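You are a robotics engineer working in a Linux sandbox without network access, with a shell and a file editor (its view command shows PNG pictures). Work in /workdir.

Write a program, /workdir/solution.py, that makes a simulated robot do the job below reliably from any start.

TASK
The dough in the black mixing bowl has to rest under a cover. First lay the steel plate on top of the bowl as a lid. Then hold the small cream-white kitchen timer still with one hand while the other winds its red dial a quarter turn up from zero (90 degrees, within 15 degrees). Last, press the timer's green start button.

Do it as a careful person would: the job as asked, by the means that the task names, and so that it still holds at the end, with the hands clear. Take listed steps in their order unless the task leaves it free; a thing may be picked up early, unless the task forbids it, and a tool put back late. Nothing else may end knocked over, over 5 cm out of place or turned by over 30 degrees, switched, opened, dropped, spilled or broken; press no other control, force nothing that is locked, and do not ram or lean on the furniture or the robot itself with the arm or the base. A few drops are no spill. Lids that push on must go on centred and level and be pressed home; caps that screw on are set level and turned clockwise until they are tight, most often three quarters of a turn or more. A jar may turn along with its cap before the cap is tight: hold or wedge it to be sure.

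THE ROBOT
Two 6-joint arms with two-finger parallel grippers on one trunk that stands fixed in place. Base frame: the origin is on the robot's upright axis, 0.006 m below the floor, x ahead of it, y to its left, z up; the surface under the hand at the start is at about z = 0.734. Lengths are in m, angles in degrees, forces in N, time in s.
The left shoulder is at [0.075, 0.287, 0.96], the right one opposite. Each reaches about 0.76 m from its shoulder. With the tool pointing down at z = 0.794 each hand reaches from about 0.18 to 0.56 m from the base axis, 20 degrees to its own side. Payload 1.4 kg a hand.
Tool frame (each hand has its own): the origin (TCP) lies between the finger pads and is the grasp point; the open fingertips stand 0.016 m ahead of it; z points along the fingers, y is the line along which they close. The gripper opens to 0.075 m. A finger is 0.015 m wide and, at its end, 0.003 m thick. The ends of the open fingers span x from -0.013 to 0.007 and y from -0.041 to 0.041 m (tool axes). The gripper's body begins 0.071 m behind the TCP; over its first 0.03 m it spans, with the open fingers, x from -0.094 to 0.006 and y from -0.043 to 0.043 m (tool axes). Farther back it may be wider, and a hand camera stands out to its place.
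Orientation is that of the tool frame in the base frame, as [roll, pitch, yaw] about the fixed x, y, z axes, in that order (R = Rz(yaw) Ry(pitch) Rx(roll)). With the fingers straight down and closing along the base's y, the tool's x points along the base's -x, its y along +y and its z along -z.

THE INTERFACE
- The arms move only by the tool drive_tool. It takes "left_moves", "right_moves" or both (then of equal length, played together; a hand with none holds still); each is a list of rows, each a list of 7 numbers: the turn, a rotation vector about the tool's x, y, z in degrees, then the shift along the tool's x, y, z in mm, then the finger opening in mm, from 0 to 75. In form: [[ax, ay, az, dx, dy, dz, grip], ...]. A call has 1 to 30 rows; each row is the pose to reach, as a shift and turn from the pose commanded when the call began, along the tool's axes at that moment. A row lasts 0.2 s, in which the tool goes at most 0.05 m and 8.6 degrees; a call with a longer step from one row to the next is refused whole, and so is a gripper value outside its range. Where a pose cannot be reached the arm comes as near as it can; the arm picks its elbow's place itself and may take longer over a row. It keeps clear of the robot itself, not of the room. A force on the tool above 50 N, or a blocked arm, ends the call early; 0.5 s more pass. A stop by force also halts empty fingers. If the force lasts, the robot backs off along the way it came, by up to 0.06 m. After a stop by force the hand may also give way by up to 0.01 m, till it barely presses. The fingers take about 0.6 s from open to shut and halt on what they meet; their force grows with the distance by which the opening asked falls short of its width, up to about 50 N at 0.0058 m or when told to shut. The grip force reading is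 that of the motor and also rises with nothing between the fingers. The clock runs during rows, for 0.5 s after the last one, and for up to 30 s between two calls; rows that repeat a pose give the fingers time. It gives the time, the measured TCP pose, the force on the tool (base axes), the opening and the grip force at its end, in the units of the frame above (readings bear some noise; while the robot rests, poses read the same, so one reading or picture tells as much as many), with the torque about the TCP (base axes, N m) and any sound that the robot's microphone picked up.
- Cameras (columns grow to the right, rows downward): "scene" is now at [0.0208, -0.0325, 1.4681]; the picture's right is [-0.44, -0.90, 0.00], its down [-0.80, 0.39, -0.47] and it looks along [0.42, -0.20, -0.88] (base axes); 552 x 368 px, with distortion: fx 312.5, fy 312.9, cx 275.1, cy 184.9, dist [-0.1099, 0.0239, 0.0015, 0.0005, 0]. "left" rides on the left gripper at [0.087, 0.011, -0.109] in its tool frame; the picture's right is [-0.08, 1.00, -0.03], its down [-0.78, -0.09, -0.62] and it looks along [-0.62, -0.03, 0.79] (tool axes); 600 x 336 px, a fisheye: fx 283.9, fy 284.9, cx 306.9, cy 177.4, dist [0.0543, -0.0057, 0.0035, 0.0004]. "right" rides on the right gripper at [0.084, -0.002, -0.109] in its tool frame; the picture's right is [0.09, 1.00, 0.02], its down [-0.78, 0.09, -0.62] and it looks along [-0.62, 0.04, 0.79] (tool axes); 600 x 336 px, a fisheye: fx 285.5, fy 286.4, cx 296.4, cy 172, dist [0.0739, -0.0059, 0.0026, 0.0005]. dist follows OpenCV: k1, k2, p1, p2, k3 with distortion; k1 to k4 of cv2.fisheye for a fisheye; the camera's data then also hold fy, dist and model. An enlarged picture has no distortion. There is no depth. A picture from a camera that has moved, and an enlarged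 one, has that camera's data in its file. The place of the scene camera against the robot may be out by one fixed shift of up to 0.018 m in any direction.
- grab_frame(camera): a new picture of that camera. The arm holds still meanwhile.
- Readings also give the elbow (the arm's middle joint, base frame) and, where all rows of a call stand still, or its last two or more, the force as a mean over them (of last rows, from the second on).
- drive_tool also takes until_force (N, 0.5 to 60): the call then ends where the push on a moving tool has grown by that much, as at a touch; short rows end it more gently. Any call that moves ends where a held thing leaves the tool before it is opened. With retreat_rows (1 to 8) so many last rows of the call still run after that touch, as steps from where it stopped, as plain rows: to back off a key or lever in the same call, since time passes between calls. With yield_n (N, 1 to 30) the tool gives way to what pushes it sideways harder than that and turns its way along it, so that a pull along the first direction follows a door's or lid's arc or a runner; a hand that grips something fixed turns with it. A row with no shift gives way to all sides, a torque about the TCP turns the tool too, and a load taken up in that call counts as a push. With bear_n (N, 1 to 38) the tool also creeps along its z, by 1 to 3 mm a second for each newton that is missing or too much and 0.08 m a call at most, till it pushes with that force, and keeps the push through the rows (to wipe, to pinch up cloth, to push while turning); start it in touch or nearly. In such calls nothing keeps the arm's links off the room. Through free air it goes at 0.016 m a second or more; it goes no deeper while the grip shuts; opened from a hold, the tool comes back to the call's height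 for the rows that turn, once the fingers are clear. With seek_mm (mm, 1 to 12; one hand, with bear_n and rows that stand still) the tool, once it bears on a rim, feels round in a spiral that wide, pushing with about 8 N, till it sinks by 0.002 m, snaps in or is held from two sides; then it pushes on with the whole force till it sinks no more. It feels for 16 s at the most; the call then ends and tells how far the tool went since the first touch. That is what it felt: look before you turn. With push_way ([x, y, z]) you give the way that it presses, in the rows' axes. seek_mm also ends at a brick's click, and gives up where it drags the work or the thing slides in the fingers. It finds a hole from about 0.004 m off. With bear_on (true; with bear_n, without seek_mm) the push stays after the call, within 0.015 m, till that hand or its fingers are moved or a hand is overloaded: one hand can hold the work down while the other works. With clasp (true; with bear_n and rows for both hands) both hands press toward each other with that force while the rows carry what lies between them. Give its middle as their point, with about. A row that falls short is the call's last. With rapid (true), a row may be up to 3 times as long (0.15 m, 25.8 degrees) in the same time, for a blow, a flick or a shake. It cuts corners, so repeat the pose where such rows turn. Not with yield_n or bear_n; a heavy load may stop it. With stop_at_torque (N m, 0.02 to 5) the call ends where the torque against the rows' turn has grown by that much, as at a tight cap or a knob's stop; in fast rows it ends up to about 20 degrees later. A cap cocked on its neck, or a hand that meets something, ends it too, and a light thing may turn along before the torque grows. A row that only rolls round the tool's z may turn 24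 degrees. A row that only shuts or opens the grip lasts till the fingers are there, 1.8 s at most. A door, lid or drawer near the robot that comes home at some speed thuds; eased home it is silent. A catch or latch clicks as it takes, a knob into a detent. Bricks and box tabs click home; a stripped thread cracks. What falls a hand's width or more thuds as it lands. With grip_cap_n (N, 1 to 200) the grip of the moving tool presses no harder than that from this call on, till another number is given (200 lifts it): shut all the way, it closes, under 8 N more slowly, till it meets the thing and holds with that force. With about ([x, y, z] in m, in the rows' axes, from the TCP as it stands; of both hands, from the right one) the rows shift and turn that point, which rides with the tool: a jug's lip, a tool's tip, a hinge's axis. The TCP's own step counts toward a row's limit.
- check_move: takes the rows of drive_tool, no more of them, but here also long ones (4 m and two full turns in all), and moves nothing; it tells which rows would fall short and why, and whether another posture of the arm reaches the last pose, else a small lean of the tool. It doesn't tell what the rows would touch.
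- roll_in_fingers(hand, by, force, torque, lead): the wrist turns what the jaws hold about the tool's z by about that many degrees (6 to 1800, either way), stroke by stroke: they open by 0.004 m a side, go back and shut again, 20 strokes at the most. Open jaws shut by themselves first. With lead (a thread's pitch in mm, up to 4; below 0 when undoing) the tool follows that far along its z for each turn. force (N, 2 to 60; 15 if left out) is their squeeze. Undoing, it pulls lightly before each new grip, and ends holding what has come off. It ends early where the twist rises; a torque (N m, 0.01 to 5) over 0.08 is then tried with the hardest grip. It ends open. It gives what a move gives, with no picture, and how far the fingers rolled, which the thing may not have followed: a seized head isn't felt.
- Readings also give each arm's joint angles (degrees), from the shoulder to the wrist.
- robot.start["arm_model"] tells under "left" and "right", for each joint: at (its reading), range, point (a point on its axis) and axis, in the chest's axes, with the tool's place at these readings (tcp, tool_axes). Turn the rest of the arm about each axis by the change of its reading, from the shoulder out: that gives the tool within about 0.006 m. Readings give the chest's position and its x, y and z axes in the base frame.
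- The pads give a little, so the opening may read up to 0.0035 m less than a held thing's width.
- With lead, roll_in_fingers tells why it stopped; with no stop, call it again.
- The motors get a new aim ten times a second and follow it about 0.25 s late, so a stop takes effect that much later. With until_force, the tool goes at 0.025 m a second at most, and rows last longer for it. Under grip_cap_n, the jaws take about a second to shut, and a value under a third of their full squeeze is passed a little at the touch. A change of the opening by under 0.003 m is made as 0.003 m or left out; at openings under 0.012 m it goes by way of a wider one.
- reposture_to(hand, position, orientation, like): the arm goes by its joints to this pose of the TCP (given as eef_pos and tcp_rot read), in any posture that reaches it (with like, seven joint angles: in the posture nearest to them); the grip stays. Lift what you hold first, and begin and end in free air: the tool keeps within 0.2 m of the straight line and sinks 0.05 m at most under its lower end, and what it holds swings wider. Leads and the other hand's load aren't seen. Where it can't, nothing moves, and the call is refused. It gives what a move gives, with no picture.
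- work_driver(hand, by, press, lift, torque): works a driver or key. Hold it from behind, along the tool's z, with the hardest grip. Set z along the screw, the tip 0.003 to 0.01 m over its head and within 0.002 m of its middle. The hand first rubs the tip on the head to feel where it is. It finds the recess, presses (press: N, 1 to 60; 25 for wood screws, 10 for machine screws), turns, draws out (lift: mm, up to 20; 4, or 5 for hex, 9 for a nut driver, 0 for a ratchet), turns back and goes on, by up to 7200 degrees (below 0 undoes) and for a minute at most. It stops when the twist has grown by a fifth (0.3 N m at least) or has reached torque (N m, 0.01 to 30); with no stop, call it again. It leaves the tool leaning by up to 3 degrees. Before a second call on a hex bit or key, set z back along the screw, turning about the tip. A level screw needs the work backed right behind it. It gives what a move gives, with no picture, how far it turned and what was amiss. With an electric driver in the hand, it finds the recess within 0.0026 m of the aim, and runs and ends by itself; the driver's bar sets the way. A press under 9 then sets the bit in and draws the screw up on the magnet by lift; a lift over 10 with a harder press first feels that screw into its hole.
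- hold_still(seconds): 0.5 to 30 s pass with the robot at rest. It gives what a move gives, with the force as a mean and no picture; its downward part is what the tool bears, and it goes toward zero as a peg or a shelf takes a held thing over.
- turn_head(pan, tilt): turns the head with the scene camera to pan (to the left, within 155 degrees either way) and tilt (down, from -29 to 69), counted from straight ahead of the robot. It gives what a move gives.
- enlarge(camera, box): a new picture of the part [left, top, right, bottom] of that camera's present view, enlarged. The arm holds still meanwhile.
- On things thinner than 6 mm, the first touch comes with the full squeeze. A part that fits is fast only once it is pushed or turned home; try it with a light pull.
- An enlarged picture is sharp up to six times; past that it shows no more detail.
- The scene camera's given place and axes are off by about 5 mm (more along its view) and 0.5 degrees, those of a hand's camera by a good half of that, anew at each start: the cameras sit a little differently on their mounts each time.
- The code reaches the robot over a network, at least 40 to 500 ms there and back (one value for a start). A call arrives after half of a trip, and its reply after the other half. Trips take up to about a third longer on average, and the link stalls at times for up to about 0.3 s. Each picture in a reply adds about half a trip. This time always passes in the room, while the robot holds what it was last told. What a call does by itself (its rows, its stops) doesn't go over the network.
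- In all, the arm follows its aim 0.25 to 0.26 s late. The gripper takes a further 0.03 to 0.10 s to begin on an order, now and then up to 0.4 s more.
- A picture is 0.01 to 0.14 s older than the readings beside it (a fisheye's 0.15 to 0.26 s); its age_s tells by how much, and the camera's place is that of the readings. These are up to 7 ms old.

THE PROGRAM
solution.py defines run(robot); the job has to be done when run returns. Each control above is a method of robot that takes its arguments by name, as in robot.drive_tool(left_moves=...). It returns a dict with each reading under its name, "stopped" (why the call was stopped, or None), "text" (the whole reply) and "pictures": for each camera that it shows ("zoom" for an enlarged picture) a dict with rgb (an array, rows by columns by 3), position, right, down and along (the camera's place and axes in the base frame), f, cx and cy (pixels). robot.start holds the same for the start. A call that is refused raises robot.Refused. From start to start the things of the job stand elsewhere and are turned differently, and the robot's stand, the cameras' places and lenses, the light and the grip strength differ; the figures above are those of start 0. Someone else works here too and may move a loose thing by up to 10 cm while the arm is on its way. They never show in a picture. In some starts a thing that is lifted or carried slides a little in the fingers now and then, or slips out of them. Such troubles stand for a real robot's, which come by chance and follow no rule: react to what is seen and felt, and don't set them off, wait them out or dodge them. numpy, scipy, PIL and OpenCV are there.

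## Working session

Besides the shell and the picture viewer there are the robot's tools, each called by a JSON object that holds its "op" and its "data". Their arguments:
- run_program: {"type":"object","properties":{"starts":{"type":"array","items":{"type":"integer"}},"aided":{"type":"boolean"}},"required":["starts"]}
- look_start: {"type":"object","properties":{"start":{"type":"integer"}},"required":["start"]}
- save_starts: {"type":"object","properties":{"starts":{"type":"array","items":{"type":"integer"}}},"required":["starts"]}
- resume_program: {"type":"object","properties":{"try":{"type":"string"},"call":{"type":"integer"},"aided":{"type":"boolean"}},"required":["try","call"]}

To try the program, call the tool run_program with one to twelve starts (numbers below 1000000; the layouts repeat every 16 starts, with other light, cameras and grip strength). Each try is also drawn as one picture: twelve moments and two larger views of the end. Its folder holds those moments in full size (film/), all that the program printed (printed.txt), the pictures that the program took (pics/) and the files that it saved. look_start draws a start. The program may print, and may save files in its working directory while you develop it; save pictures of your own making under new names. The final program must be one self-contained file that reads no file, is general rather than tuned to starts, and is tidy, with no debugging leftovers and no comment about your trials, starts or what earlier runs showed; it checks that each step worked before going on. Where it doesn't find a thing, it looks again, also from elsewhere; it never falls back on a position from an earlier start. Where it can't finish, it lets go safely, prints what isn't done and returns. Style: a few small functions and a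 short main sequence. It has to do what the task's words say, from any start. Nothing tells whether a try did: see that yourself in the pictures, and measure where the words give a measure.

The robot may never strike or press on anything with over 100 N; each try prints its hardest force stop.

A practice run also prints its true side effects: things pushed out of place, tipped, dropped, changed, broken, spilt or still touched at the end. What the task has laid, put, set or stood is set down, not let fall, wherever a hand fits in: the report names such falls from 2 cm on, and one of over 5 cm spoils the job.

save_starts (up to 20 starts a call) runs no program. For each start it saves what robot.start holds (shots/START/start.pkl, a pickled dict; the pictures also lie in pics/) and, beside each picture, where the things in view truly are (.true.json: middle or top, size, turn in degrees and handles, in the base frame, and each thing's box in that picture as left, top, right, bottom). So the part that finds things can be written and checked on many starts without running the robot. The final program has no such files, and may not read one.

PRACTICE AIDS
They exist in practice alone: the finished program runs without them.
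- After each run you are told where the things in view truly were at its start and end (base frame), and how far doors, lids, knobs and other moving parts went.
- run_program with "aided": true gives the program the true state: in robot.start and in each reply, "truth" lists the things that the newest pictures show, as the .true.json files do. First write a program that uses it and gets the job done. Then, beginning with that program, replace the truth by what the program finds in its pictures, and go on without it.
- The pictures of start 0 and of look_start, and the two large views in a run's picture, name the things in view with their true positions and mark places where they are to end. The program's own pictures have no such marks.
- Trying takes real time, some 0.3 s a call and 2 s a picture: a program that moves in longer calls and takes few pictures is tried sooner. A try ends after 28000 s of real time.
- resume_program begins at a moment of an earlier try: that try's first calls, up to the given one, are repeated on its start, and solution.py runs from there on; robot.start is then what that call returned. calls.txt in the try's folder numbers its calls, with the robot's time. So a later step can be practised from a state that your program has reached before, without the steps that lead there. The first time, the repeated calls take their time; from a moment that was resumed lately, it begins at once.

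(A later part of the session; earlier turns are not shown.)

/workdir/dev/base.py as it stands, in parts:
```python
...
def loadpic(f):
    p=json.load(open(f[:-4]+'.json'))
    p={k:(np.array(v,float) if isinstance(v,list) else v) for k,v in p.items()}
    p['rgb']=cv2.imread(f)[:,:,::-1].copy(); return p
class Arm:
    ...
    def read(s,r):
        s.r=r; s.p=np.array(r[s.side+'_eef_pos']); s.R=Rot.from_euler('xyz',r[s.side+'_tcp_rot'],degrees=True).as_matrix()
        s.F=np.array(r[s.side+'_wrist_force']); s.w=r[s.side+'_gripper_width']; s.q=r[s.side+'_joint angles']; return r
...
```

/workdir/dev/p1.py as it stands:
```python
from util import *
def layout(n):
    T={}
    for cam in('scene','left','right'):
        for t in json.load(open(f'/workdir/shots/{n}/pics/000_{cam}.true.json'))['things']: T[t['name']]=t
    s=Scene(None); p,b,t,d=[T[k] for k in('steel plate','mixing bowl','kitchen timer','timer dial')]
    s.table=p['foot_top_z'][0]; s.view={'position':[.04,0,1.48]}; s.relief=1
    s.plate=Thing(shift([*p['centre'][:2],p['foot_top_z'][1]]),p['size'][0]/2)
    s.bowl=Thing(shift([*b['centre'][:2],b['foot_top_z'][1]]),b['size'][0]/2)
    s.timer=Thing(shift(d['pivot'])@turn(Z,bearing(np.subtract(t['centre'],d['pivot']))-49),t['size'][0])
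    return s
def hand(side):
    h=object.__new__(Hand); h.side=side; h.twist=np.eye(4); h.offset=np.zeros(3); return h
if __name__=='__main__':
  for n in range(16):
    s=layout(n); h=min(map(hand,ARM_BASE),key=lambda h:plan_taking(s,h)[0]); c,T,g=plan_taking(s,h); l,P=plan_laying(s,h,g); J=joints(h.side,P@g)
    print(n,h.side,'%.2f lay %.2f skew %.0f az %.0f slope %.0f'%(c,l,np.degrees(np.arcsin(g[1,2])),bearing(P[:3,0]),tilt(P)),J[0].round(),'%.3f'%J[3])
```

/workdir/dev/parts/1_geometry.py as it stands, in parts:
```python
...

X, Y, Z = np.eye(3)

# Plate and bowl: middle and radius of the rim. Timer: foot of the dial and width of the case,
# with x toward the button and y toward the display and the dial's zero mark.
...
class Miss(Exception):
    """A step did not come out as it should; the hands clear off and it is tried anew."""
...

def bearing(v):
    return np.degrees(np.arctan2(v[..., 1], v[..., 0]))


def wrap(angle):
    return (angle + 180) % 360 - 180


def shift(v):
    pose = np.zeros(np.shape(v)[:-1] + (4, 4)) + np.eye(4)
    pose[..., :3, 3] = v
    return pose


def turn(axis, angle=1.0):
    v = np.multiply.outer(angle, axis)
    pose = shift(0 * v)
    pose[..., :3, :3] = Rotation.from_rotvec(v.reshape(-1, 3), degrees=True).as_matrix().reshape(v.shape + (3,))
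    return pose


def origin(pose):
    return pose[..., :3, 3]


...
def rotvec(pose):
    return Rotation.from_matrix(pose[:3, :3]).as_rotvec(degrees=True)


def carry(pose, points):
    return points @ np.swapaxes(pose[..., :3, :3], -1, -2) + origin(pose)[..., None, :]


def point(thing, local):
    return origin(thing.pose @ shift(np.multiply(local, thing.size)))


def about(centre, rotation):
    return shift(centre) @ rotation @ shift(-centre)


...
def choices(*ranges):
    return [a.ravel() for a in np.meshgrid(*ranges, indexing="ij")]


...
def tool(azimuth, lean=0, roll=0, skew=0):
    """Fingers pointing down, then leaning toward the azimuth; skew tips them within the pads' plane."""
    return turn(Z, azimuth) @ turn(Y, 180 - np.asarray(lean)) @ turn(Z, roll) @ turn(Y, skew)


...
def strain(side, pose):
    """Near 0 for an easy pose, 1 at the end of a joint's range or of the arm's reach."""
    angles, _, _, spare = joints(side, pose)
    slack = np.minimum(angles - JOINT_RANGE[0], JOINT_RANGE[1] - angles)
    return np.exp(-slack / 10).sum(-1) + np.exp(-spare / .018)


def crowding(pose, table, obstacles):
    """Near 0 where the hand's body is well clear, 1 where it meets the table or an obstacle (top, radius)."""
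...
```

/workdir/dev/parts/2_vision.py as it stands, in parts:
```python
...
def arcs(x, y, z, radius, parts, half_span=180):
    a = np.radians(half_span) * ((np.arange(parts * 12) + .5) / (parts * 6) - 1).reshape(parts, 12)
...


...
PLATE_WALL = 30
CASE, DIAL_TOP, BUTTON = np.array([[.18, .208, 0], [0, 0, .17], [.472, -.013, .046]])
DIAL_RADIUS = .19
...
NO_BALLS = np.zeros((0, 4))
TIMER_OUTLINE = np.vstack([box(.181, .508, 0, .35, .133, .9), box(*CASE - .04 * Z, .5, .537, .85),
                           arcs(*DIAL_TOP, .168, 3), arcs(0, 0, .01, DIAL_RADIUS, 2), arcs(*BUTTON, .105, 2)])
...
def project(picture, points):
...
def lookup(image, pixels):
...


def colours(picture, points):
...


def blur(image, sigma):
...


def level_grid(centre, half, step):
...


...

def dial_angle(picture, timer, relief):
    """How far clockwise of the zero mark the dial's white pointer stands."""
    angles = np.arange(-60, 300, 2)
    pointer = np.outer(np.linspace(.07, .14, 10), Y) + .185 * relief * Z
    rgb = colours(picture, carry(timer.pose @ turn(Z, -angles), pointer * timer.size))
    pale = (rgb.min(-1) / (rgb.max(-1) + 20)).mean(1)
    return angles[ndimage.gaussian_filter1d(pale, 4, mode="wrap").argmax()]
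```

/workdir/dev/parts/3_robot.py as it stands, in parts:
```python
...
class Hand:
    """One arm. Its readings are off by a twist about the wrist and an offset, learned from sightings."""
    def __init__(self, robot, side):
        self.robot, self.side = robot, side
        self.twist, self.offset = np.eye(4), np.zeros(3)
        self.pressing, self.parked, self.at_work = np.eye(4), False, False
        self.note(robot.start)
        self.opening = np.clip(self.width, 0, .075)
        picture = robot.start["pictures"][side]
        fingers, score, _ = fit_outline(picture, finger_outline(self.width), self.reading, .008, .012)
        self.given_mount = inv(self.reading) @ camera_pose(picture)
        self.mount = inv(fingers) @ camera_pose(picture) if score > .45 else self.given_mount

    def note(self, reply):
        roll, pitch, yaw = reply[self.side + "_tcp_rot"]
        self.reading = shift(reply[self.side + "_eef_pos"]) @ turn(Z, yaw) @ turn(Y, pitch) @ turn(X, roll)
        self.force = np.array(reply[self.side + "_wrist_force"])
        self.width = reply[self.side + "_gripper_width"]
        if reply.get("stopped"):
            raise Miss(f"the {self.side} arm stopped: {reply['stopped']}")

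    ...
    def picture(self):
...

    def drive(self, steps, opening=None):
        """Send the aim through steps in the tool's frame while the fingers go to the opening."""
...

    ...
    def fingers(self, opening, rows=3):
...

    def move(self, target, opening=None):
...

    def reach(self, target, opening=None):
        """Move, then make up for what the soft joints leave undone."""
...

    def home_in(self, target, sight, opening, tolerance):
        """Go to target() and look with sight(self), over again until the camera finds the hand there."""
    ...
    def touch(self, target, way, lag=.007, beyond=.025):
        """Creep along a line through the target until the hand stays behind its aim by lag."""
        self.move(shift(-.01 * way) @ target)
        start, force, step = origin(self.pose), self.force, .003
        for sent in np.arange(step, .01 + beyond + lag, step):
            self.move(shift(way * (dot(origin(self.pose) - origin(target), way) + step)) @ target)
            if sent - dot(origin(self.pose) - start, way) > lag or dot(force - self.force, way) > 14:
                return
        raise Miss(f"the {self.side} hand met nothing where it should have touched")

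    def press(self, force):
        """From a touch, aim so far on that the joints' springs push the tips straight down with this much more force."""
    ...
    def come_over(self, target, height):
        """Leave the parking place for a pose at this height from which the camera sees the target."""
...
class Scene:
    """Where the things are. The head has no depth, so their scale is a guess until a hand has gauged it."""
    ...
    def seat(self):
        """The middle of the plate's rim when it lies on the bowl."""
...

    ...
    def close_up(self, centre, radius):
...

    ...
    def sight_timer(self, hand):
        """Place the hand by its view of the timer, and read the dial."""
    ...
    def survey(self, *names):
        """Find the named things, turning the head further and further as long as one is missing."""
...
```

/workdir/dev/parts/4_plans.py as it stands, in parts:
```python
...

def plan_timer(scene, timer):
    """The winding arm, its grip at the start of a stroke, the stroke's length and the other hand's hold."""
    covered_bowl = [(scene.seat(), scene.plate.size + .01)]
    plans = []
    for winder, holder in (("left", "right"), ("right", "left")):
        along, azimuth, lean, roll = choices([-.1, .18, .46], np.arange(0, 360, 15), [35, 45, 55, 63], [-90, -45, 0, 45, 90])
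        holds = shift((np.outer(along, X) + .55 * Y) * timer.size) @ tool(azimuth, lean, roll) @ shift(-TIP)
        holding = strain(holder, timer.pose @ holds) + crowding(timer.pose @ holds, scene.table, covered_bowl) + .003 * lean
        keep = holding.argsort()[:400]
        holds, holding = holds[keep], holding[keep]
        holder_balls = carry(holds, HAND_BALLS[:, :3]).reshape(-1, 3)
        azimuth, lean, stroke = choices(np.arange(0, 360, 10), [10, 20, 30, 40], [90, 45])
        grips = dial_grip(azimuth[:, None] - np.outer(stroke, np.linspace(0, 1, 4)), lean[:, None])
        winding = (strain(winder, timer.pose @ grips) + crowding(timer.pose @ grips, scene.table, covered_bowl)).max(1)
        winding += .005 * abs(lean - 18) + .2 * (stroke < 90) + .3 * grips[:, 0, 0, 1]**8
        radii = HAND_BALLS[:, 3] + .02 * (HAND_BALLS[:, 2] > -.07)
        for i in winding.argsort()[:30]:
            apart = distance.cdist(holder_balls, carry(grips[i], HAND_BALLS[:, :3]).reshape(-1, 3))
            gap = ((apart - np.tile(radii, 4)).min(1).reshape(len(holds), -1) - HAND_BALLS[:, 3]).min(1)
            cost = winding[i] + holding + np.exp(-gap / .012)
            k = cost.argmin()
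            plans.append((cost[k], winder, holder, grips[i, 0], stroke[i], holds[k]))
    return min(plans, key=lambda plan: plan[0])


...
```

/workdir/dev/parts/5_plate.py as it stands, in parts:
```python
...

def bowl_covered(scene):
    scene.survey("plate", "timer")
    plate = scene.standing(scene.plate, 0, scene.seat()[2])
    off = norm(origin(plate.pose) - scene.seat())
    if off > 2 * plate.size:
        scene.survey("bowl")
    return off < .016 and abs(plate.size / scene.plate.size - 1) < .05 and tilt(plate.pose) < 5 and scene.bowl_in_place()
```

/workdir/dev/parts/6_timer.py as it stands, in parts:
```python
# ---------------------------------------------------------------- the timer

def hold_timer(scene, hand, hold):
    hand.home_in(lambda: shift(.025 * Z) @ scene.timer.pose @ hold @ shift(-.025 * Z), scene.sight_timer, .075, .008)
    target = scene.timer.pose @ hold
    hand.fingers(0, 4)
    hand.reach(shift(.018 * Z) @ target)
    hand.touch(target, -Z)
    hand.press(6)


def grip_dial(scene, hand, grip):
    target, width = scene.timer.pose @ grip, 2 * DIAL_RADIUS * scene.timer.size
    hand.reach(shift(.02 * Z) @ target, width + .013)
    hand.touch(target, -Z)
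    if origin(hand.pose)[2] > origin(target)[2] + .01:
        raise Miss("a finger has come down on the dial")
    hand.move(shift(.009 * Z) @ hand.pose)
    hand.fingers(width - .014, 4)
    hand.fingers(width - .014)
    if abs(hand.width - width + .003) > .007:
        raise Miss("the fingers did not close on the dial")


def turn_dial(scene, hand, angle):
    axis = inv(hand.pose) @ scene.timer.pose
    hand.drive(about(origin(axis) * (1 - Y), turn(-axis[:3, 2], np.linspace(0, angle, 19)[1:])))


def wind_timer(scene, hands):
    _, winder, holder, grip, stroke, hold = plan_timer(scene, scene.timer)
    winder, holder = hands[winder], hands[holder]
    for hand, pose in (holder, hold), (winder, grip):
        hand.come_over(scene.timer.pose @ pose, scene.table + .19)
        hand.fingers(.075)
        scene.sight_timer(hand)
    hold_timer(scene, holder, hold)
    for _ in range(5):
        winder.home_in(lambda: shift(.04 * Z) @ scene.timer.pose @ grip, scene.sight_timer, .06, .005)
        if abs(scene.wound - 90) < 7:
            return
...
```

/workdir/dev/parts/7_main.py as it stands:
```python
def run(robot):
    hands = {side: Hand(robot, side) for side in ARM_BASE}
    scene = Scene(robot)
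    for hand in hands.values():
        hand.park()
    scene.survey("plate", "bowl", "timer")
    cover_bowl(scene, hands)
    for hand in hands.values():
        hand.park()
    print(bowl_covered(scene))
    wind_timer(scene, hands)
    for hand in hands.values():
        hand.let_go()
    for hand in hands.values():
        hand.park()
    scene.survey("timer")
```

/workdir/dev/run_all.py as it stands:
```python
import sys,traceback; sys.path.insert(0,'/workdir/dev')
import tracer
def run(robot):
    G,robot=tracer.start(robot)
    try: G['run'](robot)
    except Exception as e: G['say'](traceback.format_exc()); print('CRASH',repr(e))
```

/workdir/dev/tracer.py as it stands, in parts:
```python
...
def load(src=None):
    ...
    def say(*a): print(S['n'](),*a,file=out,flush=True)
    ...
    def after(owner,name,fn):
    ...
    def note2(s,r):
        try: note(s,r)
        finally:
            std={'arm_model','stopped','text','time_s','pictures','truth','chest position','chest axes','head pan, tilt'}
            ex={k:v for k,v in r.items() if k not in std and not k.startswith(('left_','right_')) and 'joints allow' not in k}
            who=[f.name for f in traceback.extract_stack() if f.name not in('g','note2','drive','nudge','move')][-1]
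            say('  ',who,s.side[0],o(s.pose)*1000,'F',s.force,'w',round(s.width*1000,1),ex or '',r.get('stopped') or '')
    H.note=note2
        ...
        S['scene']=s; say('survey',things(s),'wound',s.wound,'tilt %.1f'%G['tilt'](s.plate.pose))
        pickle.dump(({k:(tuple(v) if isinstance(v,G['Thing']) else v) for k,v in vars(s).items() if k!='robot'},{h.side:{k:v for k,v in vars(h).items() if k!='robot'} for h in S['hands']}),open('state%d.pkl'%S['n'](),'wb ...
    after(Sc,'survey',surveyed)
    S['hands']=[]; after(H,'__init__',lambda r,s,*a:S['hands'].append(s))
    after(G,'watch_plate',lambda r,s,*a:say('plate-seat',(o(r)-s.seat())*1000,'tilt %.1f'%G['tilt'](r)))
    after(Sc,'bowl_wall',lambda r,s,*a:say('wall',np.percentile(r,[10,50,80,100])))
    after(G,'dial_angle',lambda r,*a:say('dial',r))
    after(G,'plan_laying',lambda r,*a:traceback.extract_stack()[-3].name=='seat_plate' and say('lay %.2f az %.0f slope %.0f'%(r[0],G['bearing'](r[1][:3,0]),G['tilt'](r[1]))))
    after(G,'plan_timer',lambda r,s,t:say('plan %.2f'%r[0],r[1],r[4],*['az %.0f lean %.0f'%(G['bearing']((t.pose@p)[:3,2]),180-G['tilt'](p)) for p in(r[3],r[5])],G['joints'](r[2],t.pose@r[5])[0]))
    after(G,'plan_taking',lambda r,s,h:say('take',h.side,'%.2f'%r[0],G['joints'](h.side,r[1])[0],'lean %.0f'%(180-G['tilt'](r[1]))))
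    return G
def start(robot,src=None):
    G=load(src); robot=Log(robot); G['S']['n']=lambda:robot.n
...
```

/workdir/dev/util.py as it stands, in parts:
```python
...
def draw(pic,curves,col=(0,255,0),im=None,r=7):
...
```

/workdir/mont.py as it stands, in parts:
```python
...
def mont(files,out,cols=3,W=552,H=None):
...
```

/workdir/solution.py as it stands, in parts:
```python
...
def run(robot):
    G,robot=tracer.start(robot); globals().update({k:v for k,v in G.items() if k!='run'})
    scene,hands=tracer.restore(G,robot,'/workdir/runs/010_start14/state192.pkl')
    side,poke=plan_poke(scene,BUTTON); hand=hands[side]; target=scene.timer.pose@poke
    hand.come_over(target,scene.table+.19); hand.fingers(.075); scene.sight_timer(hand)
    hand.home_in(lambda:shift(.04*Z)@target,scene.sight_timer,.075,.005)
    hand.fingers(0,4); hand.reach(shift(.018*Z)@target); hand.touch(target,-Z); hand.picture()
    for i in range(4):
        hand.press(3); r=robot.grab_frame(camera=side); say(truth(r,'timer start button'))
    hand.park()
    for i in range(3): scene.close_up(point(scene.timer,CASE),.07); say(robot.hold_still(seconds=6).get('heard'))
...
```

View /workdir/pics/a.png

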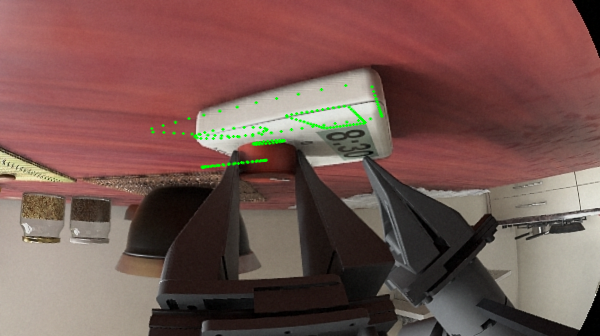

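```bash
cd /workdir/dev && python - <<'E'
import re
def sub(f,a,b):
    s=open(f).read(); assert s.count(a)==1,(f,a,s.count(a)); open(f,'w').write(s.replace(a,b))
open('edit.py','w').write('''def sub(f,a,b):
    import glob
    f=glob.glob('/workdir/dev/parts/%d_*.py'%f)[0]
    s=open(f).read(); assert s.count(a)==1,(f,a,s.count(a)); open(f,'w').write(s.replace(a,b))
def swap(f,name,new):
    """replace a whole def (top level or method)"""
    import glob,ast
    f=glob.glob('/workdir/dev/parts/%d_*.py'%f)[0]; s=open(f).read(); L=s.split('\\n')
    n=[x for x in ast.walk(ast.parse(s)) if isinstance(x,ast.FunctionDef) and x.name==name]; assert len(n)==1,(name,len(n))
    L[n[0].lineno-1:n[0].end_lineno]=new.strip('\\n').split('\\n'); open(f,'w').write('\\n'.join(L))
''')
E
python - <<'E'
from edit import *
swap(2,'dial_angle','''
def dial_angle(picture, timer, relief):
    """How far clockwise of the zero mark the dial's white pointer stands."""
    angle, aside = choices(np.arange(-20, 200), np.linspace(-.025, .025, 15))
    across, along = choices(np.linspace(-.03, .03, 8), np.linspace(.03, .135, 8))
    patches = carry(turn(Z, -angle) @ shift(np.outer(aside, X) + .185 * relief * Z), np.outer(across, X) + np.outer(along, Y))
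    white = colours(picture, carry(timer.pose, patches * timer.size)).min(-1)
    return angle[np.argmax(white @ np.sign(.017 - abs(across)) * (1 - abs(aside)))]


def bare_table(picture, timer, points):
    """Which of the points on the table have the hue of the table round the timer, or lie under the timer."""
    def hue(places):
        tone = np.log(lookup(blur(picture["rgb"], 1.5), project(picture, places)) + 10)
        return tone - tone.mean(-1, keepdims=True)

    wood = np.median(hue(carry(timer.pose, arcs(*CASE - TIMER_HEIGHT * Z, 1.1, 4) * timer.size)), (0, 1))
    return (norm(hue(points) - wood, axis=-1) < .5 * norm(wood) + .03) | (norm(points - point(timer, CASE), axis=-1) < 1.1 * timer.size)
''')
sub(1,'''def wrap(angle):
    return (angle + 180) % 360 - 180


''','')
E
cat > t11.py <<'E'
from p1 import *
ims=[]
for n in 9,10,6,3,14,1:
    s=layout(n); p=loadpic(f'/workdir/runs/007_start{n}/pics/007_scene.png')
    g=level_grid(point(s.timer,CASE-TIMER_HEIGHT*Z),.5,.015); b=bare_table(p,s.timer,g)
    ims.append(draw(p,g[b],r=5))
mont(ims,'../pics/a.png',3,552)
E
python t11.py
```

```text
Traceback (most recent call last):
  File "/workdir/dev/t11.py", line 4, in <module>
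    s=layout(n); p=loadpic(f'/workdir/runs/007_start{n}/pics/007_scene.png')
                   ~~~~~~~^^^^^^^^^^^^^^^^^^^^^^^^^^^^^^^^^^^^^^^^^^^^^^^^^^
  File "/workdir/dev/base.py", line 43, in loadpic
    p=json.load(open(f[:-4]+'.json'))
                ~~~~^^^^^^^^^^^^^^^^
FileNotFoundError: [Errno 2] No such file or directory: '/workdir/runs/007_start6/pics/007_scene.json'
```

View /workdir/pics/a.png

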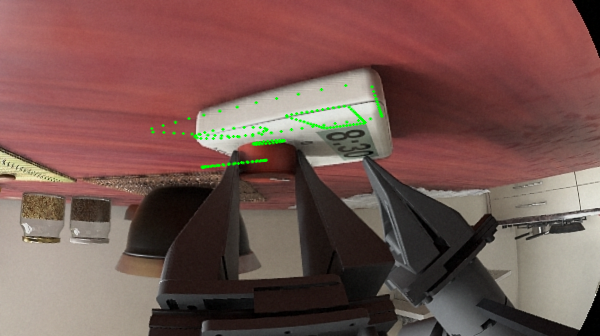

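```bash
cd /workdir/dev && sed -i "s#loadpic(f'/workdir/runs/007_start{n}/pics/007_scene.png')#loadpic(sorted(glob.glob(f'/workdir/runs/007_start{n}/pics/*_scene.png'))[-1])#" t11.py && python t11.py
```

```text
(no output)
```

View /workdir/pics/a.png

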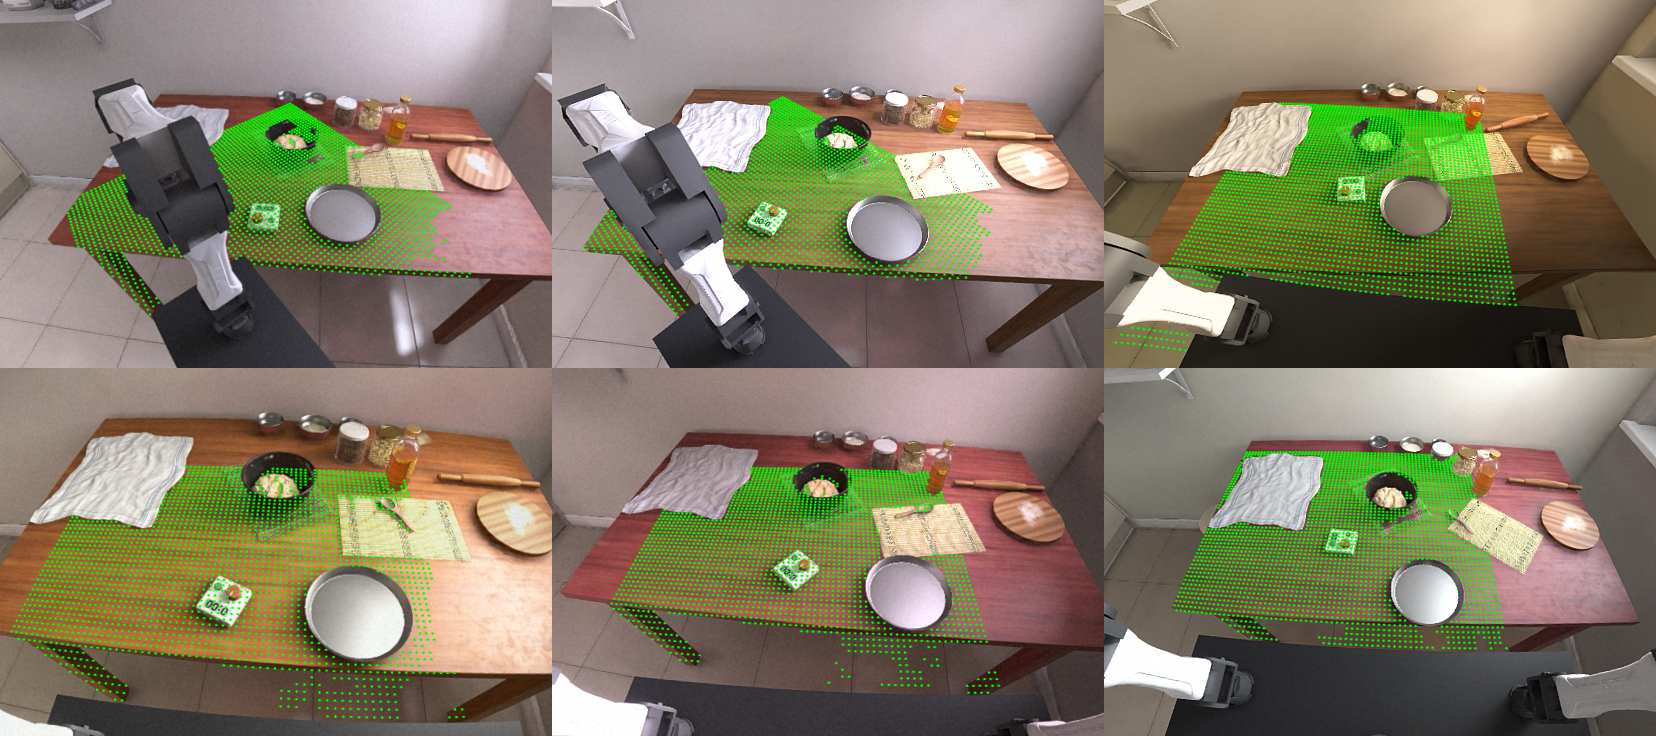

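```bash
cd /workdir/dev && python - <<'E'
from edit import *
swap(2,'bare_table','''
def bare_table(picture, timer, grid):
    """Which points of a grid on the table lie under the timer, or look as smooth and coloured as the table round it."""
    tone = np.log(blur(colours(picture, grid), 1.2) + 10)
    apart = norm(grid - point(timer, CASE), axis=-1) / timer.size
    unlike = tone - np.median(tone[abs(apart - 1.2) < .1], axis=0)
    edges = norm(np.gradient(tone.mean(-1)), axis=0)
    return (np.ptp(unlike, axis=-1) < .5) & (unlike.mean(-1) > -.3) & (edges < .06) | (apart < 1.2)
''')
E
sed -i 's/,.5,.015); b=bare_table(p,s.timer,g)/,.6,.005); b=bare_table(p,s.timer,g); g=g[::3,::3]; b=ndimage.minimum_filter(b,3)[::3,::3]/; s/9,10,6,3,14,1:/9,10,6,3,14,1,2,4,5,7,12,15:/' t11.py && python t11.py
```

```text
(no output)
```

View /workdir/pics/a.png

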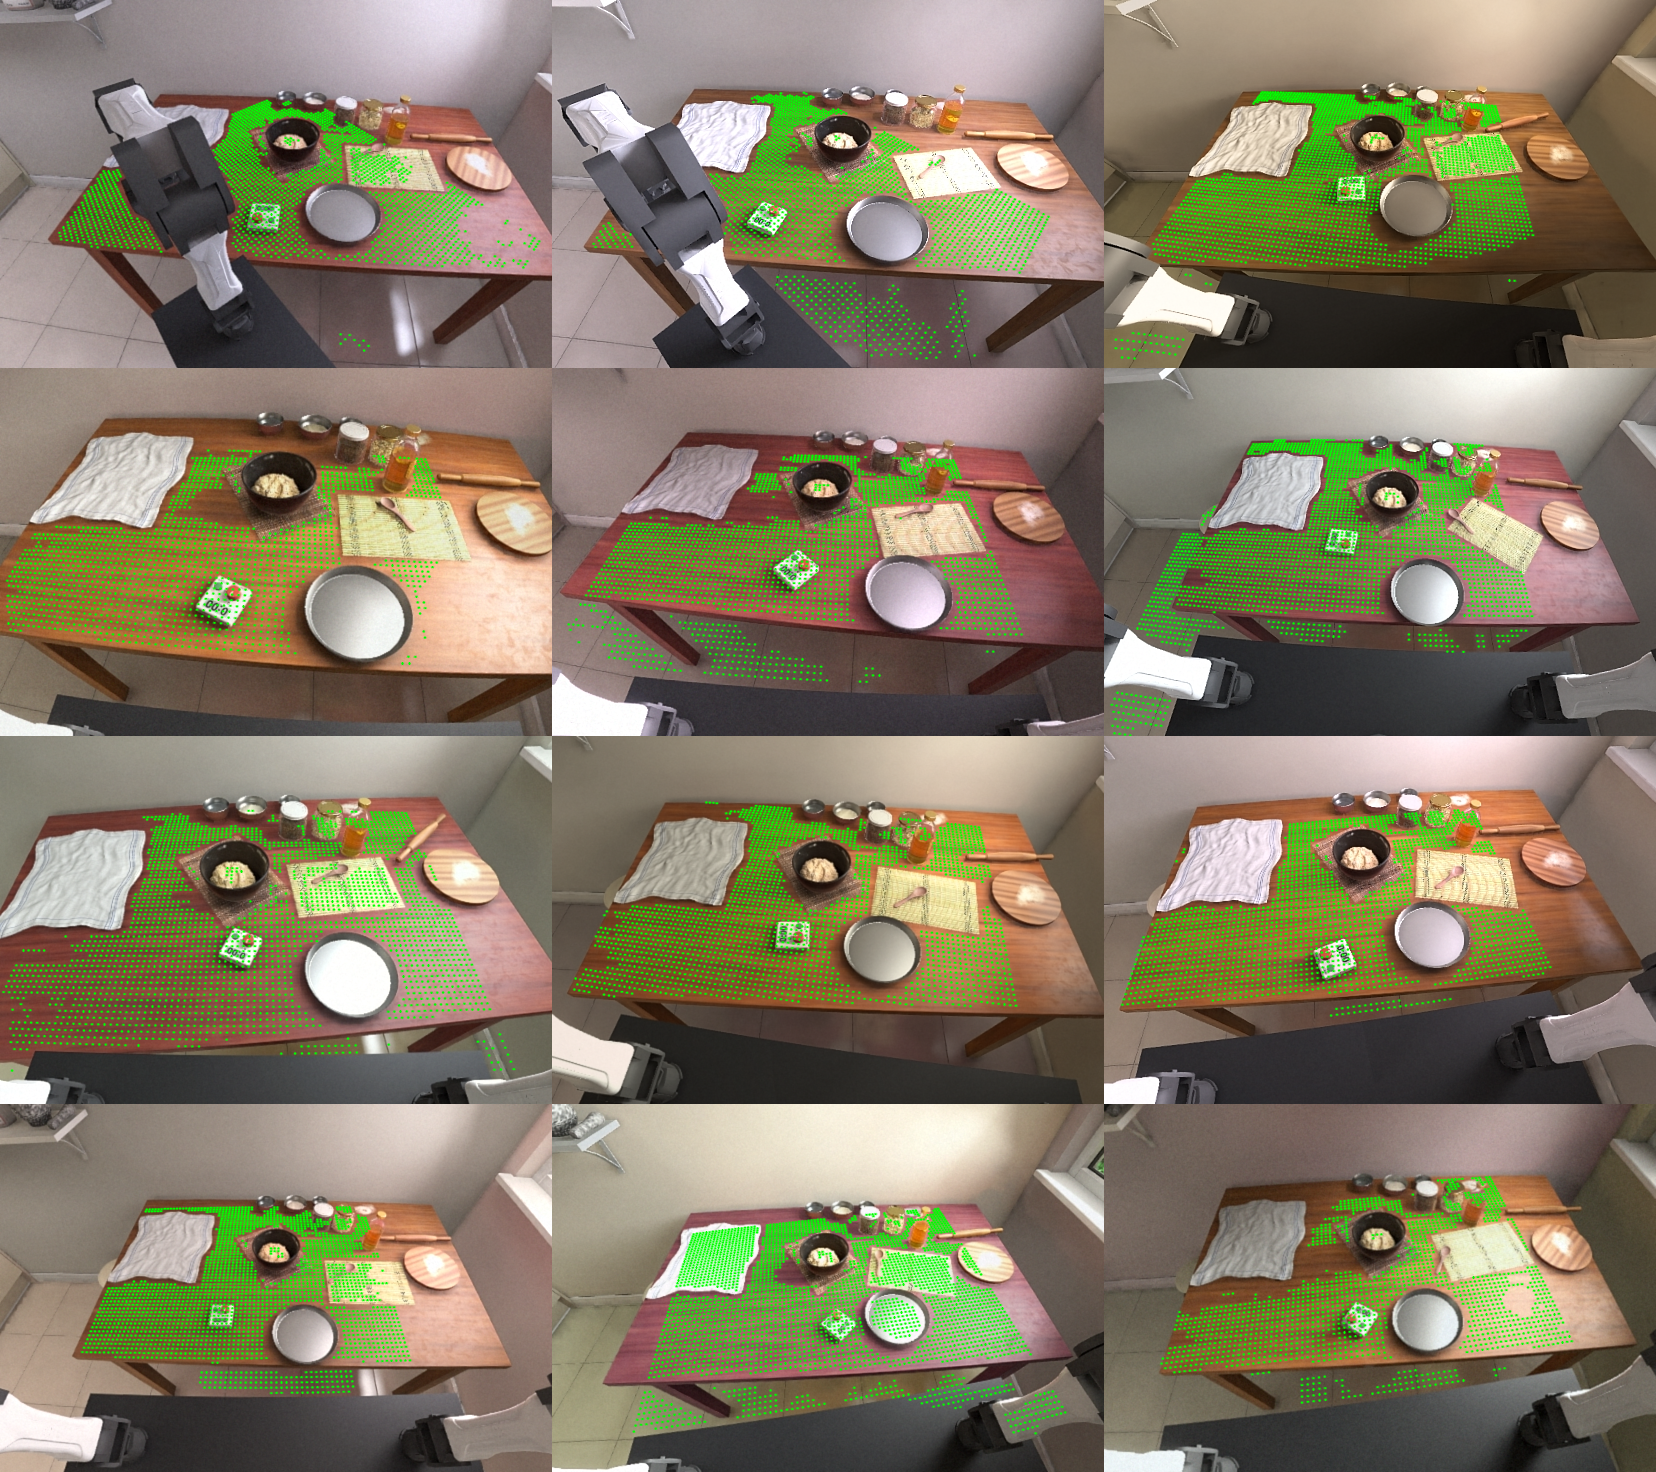

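```bash
cd /workdir/dev && python - <<'E'
from edit import *
sub(1,'''def bearing(v):''','''def excess(v, slack):
    return v * (1 - slack / max(norm(v), slack))


def bearing(v):''')
sub(2,"CASE, DIAL_TOP, BUTTON = np.array([[.18, .208, 0], [0, 0, .17], [.472, -.013, .046]])","CASE, DISPLAY, DIAL_TOP, BUTTON = np.array([[.18, .208, 0], [.181, .508, 0], [0, 0, .17], [.472, -.013, .046]])")
sub(2,"box(.181, .508, 0, .35, .133, .9)","box(*DISPLAY, .35, .133, .9)")
sub(3,"""        self.pressing, self.parked, self.at_work = np.eye(4), False, False
""","""        self.pressing, self.parked, self.at_work, self.clicks = np.eye(4), False, False, 0
""")
sub(3,"""        if reply.get("stopped"):
""","""        self.clicks += "click" in (reply.get("heard") or "")
        if reply.get("stopped"):
""")
sub(3,"""            self.move(shift(way * (dot(origin(self.pose) - origin(target), way) + step)) @ target)
""","""            astray = excess(np.cross(way, np.cross(origin(target) - origin(self.pose), way)), .0015)
            self.move(shift(step * way + astray) @ self.pose @ turn(excess(rotvec(inv(self.pose) @ target), .8)))
""")
swap(4,'plan_poke','''
def plan_upright(scene, spot, way=0 * X):
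    """The arm and the tool pose, in the timer's frame, that bring the tips down on a spot of the timer and along a way."""
    azimuth, lean = choices(np.arange(0, 360, 10), [10, 20, 30, 40])
    poses = shift(spot * scene.timer.size) @ tool(azimuth, lean) @ shift(-TIP)
    ends = shift([[0 * way], [way]]) @ scene.timer.pose @ poses
    cost = crowding(ends, scene.table, [(scene.seat(), scene.plate.size + .01)]) + .01 * lean + .3 * poses[:, 0, 1]**8
    costs = {side: (cost + strain(side, ends)).max(0) for side in ARM_BASE}
    side = min(costs, key=lambda s: costs[s].min())
    return side, poses[costs[side].argmin()]


def plan_fetching(scene):
    """The shortest way over bare table that brings the timer within easy reach of both arms."""
    start, size, half, step = point(scene.timer, CASE - TIMER_HEIGHT * Z), scene.timer.size, .6, .005
    bare = bare_table(scene.view, scene.timer, level_grid(start, half, step))
    ways = level_grid(0, half, 3 * step).reshape(-1, 3)
    room = lookup(ndimage.distance_transform_edt(bare, step), (np.linspace(0, ways, 40, axis=1)[..., 1::-1] + half) / step)
    farthest = np.max([norm(start + ways - base, axis=1) for base in ARM_BASE.values()], axis=0)
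    cost = norm(ways, axis=1) + 5 * np.maximum(0, farthest - .7) + 10 * np.maximum(0, size - room[:, -1])
    return ways[np.where(room.min(1) > .5 * size, cost, np.inf).argmin()]
''')
sub(5,'''def bowl_covered(scene):
''','''def bowl_covered(scene):
    if scene.timer is None:
        scene.survey("plate", "bowl", "timer")
        return False
''')
open('parts/6_timer.py','w').write('''# ---------------------------------------------------------------- the timer

def approach_timer(scene, hand, pose):
    hand.come_over(scene.timer.pose @ pose, scene.table + .19)
    hand.fingers(.075)
    scene.sight_timer(hand)


def hover(scene, hand, pose):
    hand.home_in(lambda: shift(.04 * Z) @ scene.timer.pose @ pose, scene.sight_timer, .06, .005)


def set_tips_on(hand, target):
    hand.fingers(0, 4)
    hand.reach(shift(.018 * Z) @ target)
    hand.touch(target, -Z)


def hold_timer(scene, hand, hold):
    hand.home_in(lambda: shift(.025 * Z) @ scene.timer.pose @ hold @ shift(-.025 * Z), scene.sight_timer, .075, .008)
    set_tips_on(hand, scene.timer.pose @ hold)
    hand.press(8)


def grip_dial(scene, hand, grip):
    target, width = scene.timer.pose @ grip, 2 * DIAL_RADIUS * scene.timer.size
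    hand.reach(shift(.02 * Z) @ target, width + .013)
    hand.touch(target, -Z)
    if origin(hand.pose)[2] > origin(target)[2] + .01:
        raise Miss("a finger has come down on the dial")
    hand.move(shift(.009 * Z) @ hand.pose)
    hand.fingers(width - .014, 4)
    hand.fingers(width - .014)
    if abs(hand.width - width + .003) > .007:
        raise Miss("the fingers did not close on the dial")


def turn_dial(scene, hand, angle):
    axis = inv(hand.pose) @ scene.timer.pose
    hand.drive(about(origin(axis) * (1 - Y), turn(-axis[:3, 2], np.linspace(0, angle, 19)[1:])))


def fetch_timer(scene, hands):
    """Carry the timer by its dial, just clear of the table, to where both hands reach it."""
    way = plan_fetching(scene)
    if norm(way) < .02:
        raise Miss("there is no place where both hands reach the timer")
    side, pose = plan_upright(scene, 0 * X, way)
    hand, grip = hands[side], pose @ shift(.003 * X)
    approach_timer(scene, hand, grip)
    hover(scene, hand, grip)
    grip_dial(scene, hand, grip)
    taken = hand.pose
    for part in np.linspace(0, 1, 5):
        hand.reach(shift(part * way + .02 * Z) @ taken)
    hand.touch(shift(way) @ taken, -Z)


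def wind_timer(scene, hands):
    cost, winder, holder, grip, stroke, hold = plan_timer(scene)
    if cost > 1.8:
        return fetch_timer(scene, hands)
    winder, holder = hands[winder], hands[holder]
    approach_timer(scene, holder, hold)
    approach_timer(scene, winder, grip)
    hold_timer(scene, holder, hold)
    for _ in range(6):
        hover(scene, winder, grip)
        if abs(scene.wound - QUARTER_TURN) < 7:
            break
        grip_dial(scene, winder, grip)
        turn_dial(scene, winder, np.clip(QUARTER_TURN - scene.wound, -20, stroke + 8))
        winder.fingers(winder.width + .014, 4)
        winder.move(shift(.04 * Z) @ winder.pose)


def dial_wound(scene):
    scene.survey("timer")
    return abs(scene.wound - QUARTER_TURN) < 10


def press_start(scene, hands):
    side, pose = plan_upright(scene, BUTTON)
    hand = hands[side]
    approach_timer(scene, hand, pose)
    hover(scene, hand, pose)
    hand.clicks = 0
    set_tips_on(hand, scene.timer.pose @ pose)
    for _ in range(6):
        if not hand.clicks:
            hand.press(4)


def timer_running(scene):
    """Whether the digits of the display change."""
    scene.survey("timer")
    digits = carry(scene.timer.pose, (DISPLAY + level_grid(0, 1, .025) * [.32, .11, 0]) * scene.timer.size)
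    looks = []
    for _ in range(2):
        scene.robot.hold_still(seconds=1.5)
        look = blur(colours(scene.close_up(point(scene.timer, CASE), scene.timer.size), digits).mean(-1), 1)
        looks.append(look / np.percentile(look, 80))
    return np.mean(abs(looks[0] - looks[1]) > .25) > .01


''')
open('parts/7_main.py','w').write('''# ---------------------------------------------------------------- the job

def clear_off(hands):
    for action in Hand.let_go, Hand.park:
        for hand in sorted(hands.values(), key=lambda h: norm(origin(h.pressing))):
            action(hand)


def achieve(scene, hands, step, done):
    """Do the step until, with the hands clear, it is seen to be done."""
    for tries_left in range(6, -1, -1):
        try:
            clear_off(hands)
            if done(scene):
                return True
            if tries_left:
                step(scene, hands)
        except (Miss, scene.robot.Refused) as trouble:
            print(trouble)
    return False


def run(robot):
    scene, hands = Scene(robot), {side: Hand(robot, side) for side in ARM_BASE}
    steps = [("covering the bowl", cover_bowl, bowl_covered),
             ("winding the timer", wind_timer, dial_wound),
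             ("starting the timer", press_start, timer_running)]
    while steps and achieve(scene, hands, *steps[0][1:]):
        steps.pop(0)
    print("Not done: " + ", ".join(name for name, _, _ in steps) if steps else "Done.")
''')
sub(4,'def plan_timer(scene, timer):','def plan_timer(scene):')
sub(4,'''    covered_bowl = [(scene.seat(), scene.plate.size + .01)]
''','''    timer, covered_bowl = scene.timer, [(scene.seat(), scene.plate.size + .01)]
''')
sub(1,'X, Y, Z = np.eye(3)\n','X, Y, Z = np.eye(3)\nQUARTER_TURN = 90\n')
s=open('tracer.py').read()
s=s.replace("lambda r,s,t:say('plan %.2f'","lambda r,s:say('plan %.2f'").replace("(t.pose@p)","(s.timer.pose@p)").replace("t.pose@r[5]","s.timer.pose@r[5]")
s=s.replace("    return G\ndef start","""    after(G,'plan_fetching',lambda r,s:say('fetch',r*1000))
    for n in 'bowl_covered','dial_wound','timer_running','take_plate','seat_plate','hold_timer','grip_dial','turn_dial','press_start','fetch_timer': after(G,n,lambda r,*a,n=n:say('==',n,r if np.ndim(r)==0 else '',*[x for x in a if np.isscalar(x)]))
    return G
def start""")
s=s.replace("ex or ''","({k[:22]:str(v)[:60] for k,v in ex.items()}) or ''")
open('tracer.py','w').write(s)
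E
cp run_all.py ../solution.py; python -c "
from p1 import *
s=layout(9); print(plan_upright(s,0*X,np.array([.3,-.3,0]))[0], plan_upright(s,BUTTON)[0], plan_timer(s)[0]); s.view=loadpic('/workdir/runs/007_start9/pics/007_scene.png'); print(plan_fetching(s))"
```

```text
left left 671.8247879309254
[-0.015 -0.045  0.   ]
```

{"op": "run_program", "data": {"starts": [5,9,0], "aided": true}}

```text
start 5: the program ran to its end; ended at 205 s after 145 calls; force stops 0; side effects: none; picture: runs/012_start5/film.png
truly, at the start (base frame, m): steel plate middle [0.395, -0.244, 0.743], turned 100.0 degrees; mixing bowl middle [0.676, -0.08, 0.781], turned -94.0 degrees; kitchen timer middle [0.358, 0.037, 0.742], turned -164.0 degrees; timer dial middle [0.368, 0.058, 0.761], turned to 0.0 degrees (shut 0.0, open 180.0); timer start button middle [0.329, 0.048, 0.756], slid to -0.0 (shut 0.0, open 0.002); bamboo mat strip middle [0.51, -0.39, 0.735], turned to -0.1 degrees (shut -10.0, open 270.0); bamboo mat strip middle [0.51, -0.39, 0.733], turned to 0.0 degrees (shut -100.0, open 100.0); bamboo mat strip middle [0.55, -0.401, 0.735], turned to 0.1 degrees (shut -100.0, open 100.0); small wooden spoon middle [0.588, -0.354, 0.742], turned -58.0 degrees; bamboo mat strip middle [0.591, -0.412, 0.735], turned to 0.0 degrees (shut -100.0, open 100.0); onion dough middle [0.675, -0.072, 0.765]; bamboo mat strip middle [0.633, -0.424, 0.735], turned to 0.0 degrees (shut -100.0, open 100.0); bamboo mat strip middle [0.681, 0.005, 0.733], turned to 0.0 degrees (shut -100.0, open 100.0); bamboo mat strip middle [0.684, 0.006, 0.735], turned to -0.2 degrees (shut -10.0, open 270.0); bamboo mat strip middle [0.672, -0.435, 0.735], turned to -0.0 degrees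 (shut -100.0, open 100.0); bamboo mat middle [0.719, -0.073, 0.733], turned -94.0 degrees
truly, at the end (base frame, m): steel plate middle [0.67, -0.08, 0.837], turned 71.0 degrees; mixing bowl middle [0.676, -0.08, 0.781], turned -94.0 degrees; kitchen timer middle [0.357, 0.034, 0.743], turned -166.0 degrees; timer dial middle [0.368, 0.055, 0.761], turned to 90.3 degrees (shut 0.0, open 180.0); timer start button middle [0.328, 0.046, 0.756], slid to -0.0 (shut 0.0, open 0.002)
truly, parts that move: timer dial turns from 0 (shut) to 180 (open) degrees: 0 at the start, 0 to 90.3 on the way, 90.3 at the end; timer start button slides from 0 (shut) to 2 (open) mm: -0 at the start, -0 to 1.9 on the way, -0 at the end; bamboo mat strip turns from -10 (shut) to 270 (open) degrees: -0.1 at the start, -0.1 to -0.1 on the way, -0.1 at the end; bamboo mat strip turns from -100 (shut) to 100 (open) degrees: 0 at the start, 0 to 0 on the way, 0 at the end; bamboo mat strip turns from -100 (shut) to 100 (open) degrees: 0.1 at the start, 0.1 to 0.1 on the way, 0.1 at the end; bamboo mat strip turns from -100 (shut) to 100 (open) degrees: 0 at the start, 0 to 0 on the way, 0 at the end; bamboo mat strip turns from -100 (shut) to 100 (open) degrees: 0 at the start, 0 to 0 on the way, 0 at the end; bamboo mat strip turns from -100 (shut) to 100 (open) degrees: 0 at the start, 0 to 0 on the way, -0 at the end
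Done.

start 9: the program ran to its end; ended at 212 s after 152 calls; force stops 0; side effects: timer was pushed out of place; picture: runs/012_start9/film.png
truly, at the start (base frame, m): steel plate middle [0.494, 0.4, 0.797], turned -85.0 degrees; mixing bowl middle [0.559, 0.72, 0.837], turned -44.0 degrees; kitchen timer middle [0.296, 0.536, 0.796], turned -43.0 degrees; timer dial middle [0.272, 0.533, 0.816], turned to 0.0 degrees (shut 0.0, open 180.0); timer start button middle [0.301, 0.505, 0.81], slid to -0.0 (shut 0.0, open 0.002)
truly, at the end (base frame, m): steel plate middle [0.562, 0.724, 0.897], turned -47.0 degrees; mixing bowl middle [0.559, 0.72, 0.837], turned -44.0 degrees; kitchen timer middle [0.463, 0.31, 0.796], turned -45.0 degrees; timer dial middle [0.439, 0.309, 0.816], turned to 0.0 degrees (shut 0.0, open 180.0); timer start button middle [0.467, 0.279, 0.81], slid to -0.0 (shut 0.0, open 0.002)
truly, parts that move: timer dial turns from 0 (shut) to 180 (open) degrees: 0 at the start, 0 to 0.2 on the way, 0 at the end; timer start button slides from 0 (shut) to 2 (open) mm: -0 at the start, -0 to -0 on the way, -0 at the end; bamboo mat strip turns from -100 (shut) to 100 (open) degrees: 0 at the start, 0 to 0 on the way, -0 at the end; bamboo mat strip turns from -10 (shut) to 270 (open) degrees: -0.1 at the start, -0.1 to -0.1 on the way, -0.1 at the end; bamboo mat strip turns from -10 (shut) to 270 (open) degrees: -0.2 at the start, -0.2 to -0.2 on the way, -0.2 at the end; bamboo mat strip turns from -100 (shut) to 100 (open) degrees: -0 at the start, -0 to -0 on the way, -0 at the end; bamboo mat strip turns from -100 (shut) to 100 (open) degrees: -0 at the start, -0.1 to -0 on the way, -0 at the end; bamboo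 mat strip turns from -100 (shut) to 100 (open) degrees: 0.2 at the start, 0.2 to 0.3 on the way, 0.2 at the end
the left arm stopped: stopped in row 3 (left hand): the held thing left the tool; the commanded pose is now the measured one
there is no place where both hands reach the timer
there is no place where both hands reach the timer
there is no place where both hands reach the timer
there is no place where both hands reach the timer
Not done: winding the timer, starting the timer

start 0: the program ran to its end; ended at 261 s after 214 calls; force stops 0; side effects: none; picture: runs/012_start0/film.png
truly, at the start (base frame, m): steel plate middle [0.43, -0.235, 0.746], turned -153.0 degrees; mixing bowl middle [0.69, -0.082, 0.783], turned -95.0 degrees; kitchen timer middle [0.546, 0.033, 0.745], turned -10.0 degrees; timer dial middle [0.529, 0.02, 0.765], turned to 0.0 degrees (shut 0.0, open 180.0); timer start button middle [0.566, 0.012, 0.759], slid to -0.0 (shut 0.0, open 0.002); bamboo mat strip middle [0.574, -0.381, 0.738], turned to -0.1 degrees (shut -10.0, open 270.0); bamboo mat strip middle [0.574, -0.381, 0.735], turned to -0.0 degrees (shut -100.0, open 100.0)
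truly, at the end (base frame, m): steel plate middle [0.69, -0.075, 0.838], turned 170.0 degrees; mixing bowl middle [0.69, -0.082, 0.783], turned -95.0 degrees; kitchen timer middle [0.523, 0.05, 0.745], turned -3.0 degrees; timer dial middle [0.508, 0.034, 0.765], turned to 90.0 degrees (shut 0.0, open 180.0); timer start button middle [0.545, 0.032, 0.759], slid to -0.0 (shut 0.0, open 0.002)
truly, parts that move: timer dial turns from 0 (shut) to 180 (open) degrees: 0 at the start, 0 to 90 on the way, 90 at the end; timer start button slides from 0 (shut) to 2 (open) mm: -0 at the start, -0 to 2 on the way, -0 at the end; bamboo mat strip turns from -10 (shut) to 270 (open) degrees: -0.1 at the start, -0.1 to -0.1 on the way, -0.1 at the end; bamboo mat strip turns from -100 (shut) to 100 (open) degrees: -0 at the start, -0 to -0 on the way, -0 at the end; bamboo mat strip turns from -100 (shut) to 100 (open) degrees: 0.2 at the start, 0.2 to 0.2 on the way, 0.2 at the end; bamboo mat strip turns from -100 (shut) to 100 (open) degrees: -0.1 at the start, -0.1 to -0.1 on the way, -0.1 at the end; bamboo mat strip turns from -100 (shut) to 100 (open) degrees: -0 at the start, -0 to -0 on the way, -0 at the end; bamboo mat strip turns from -100 (shut) to 100 (open) degrees: 0 at the start, 0 to 0 on the way, 0 at the end
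the plate has been moved
Done.
```

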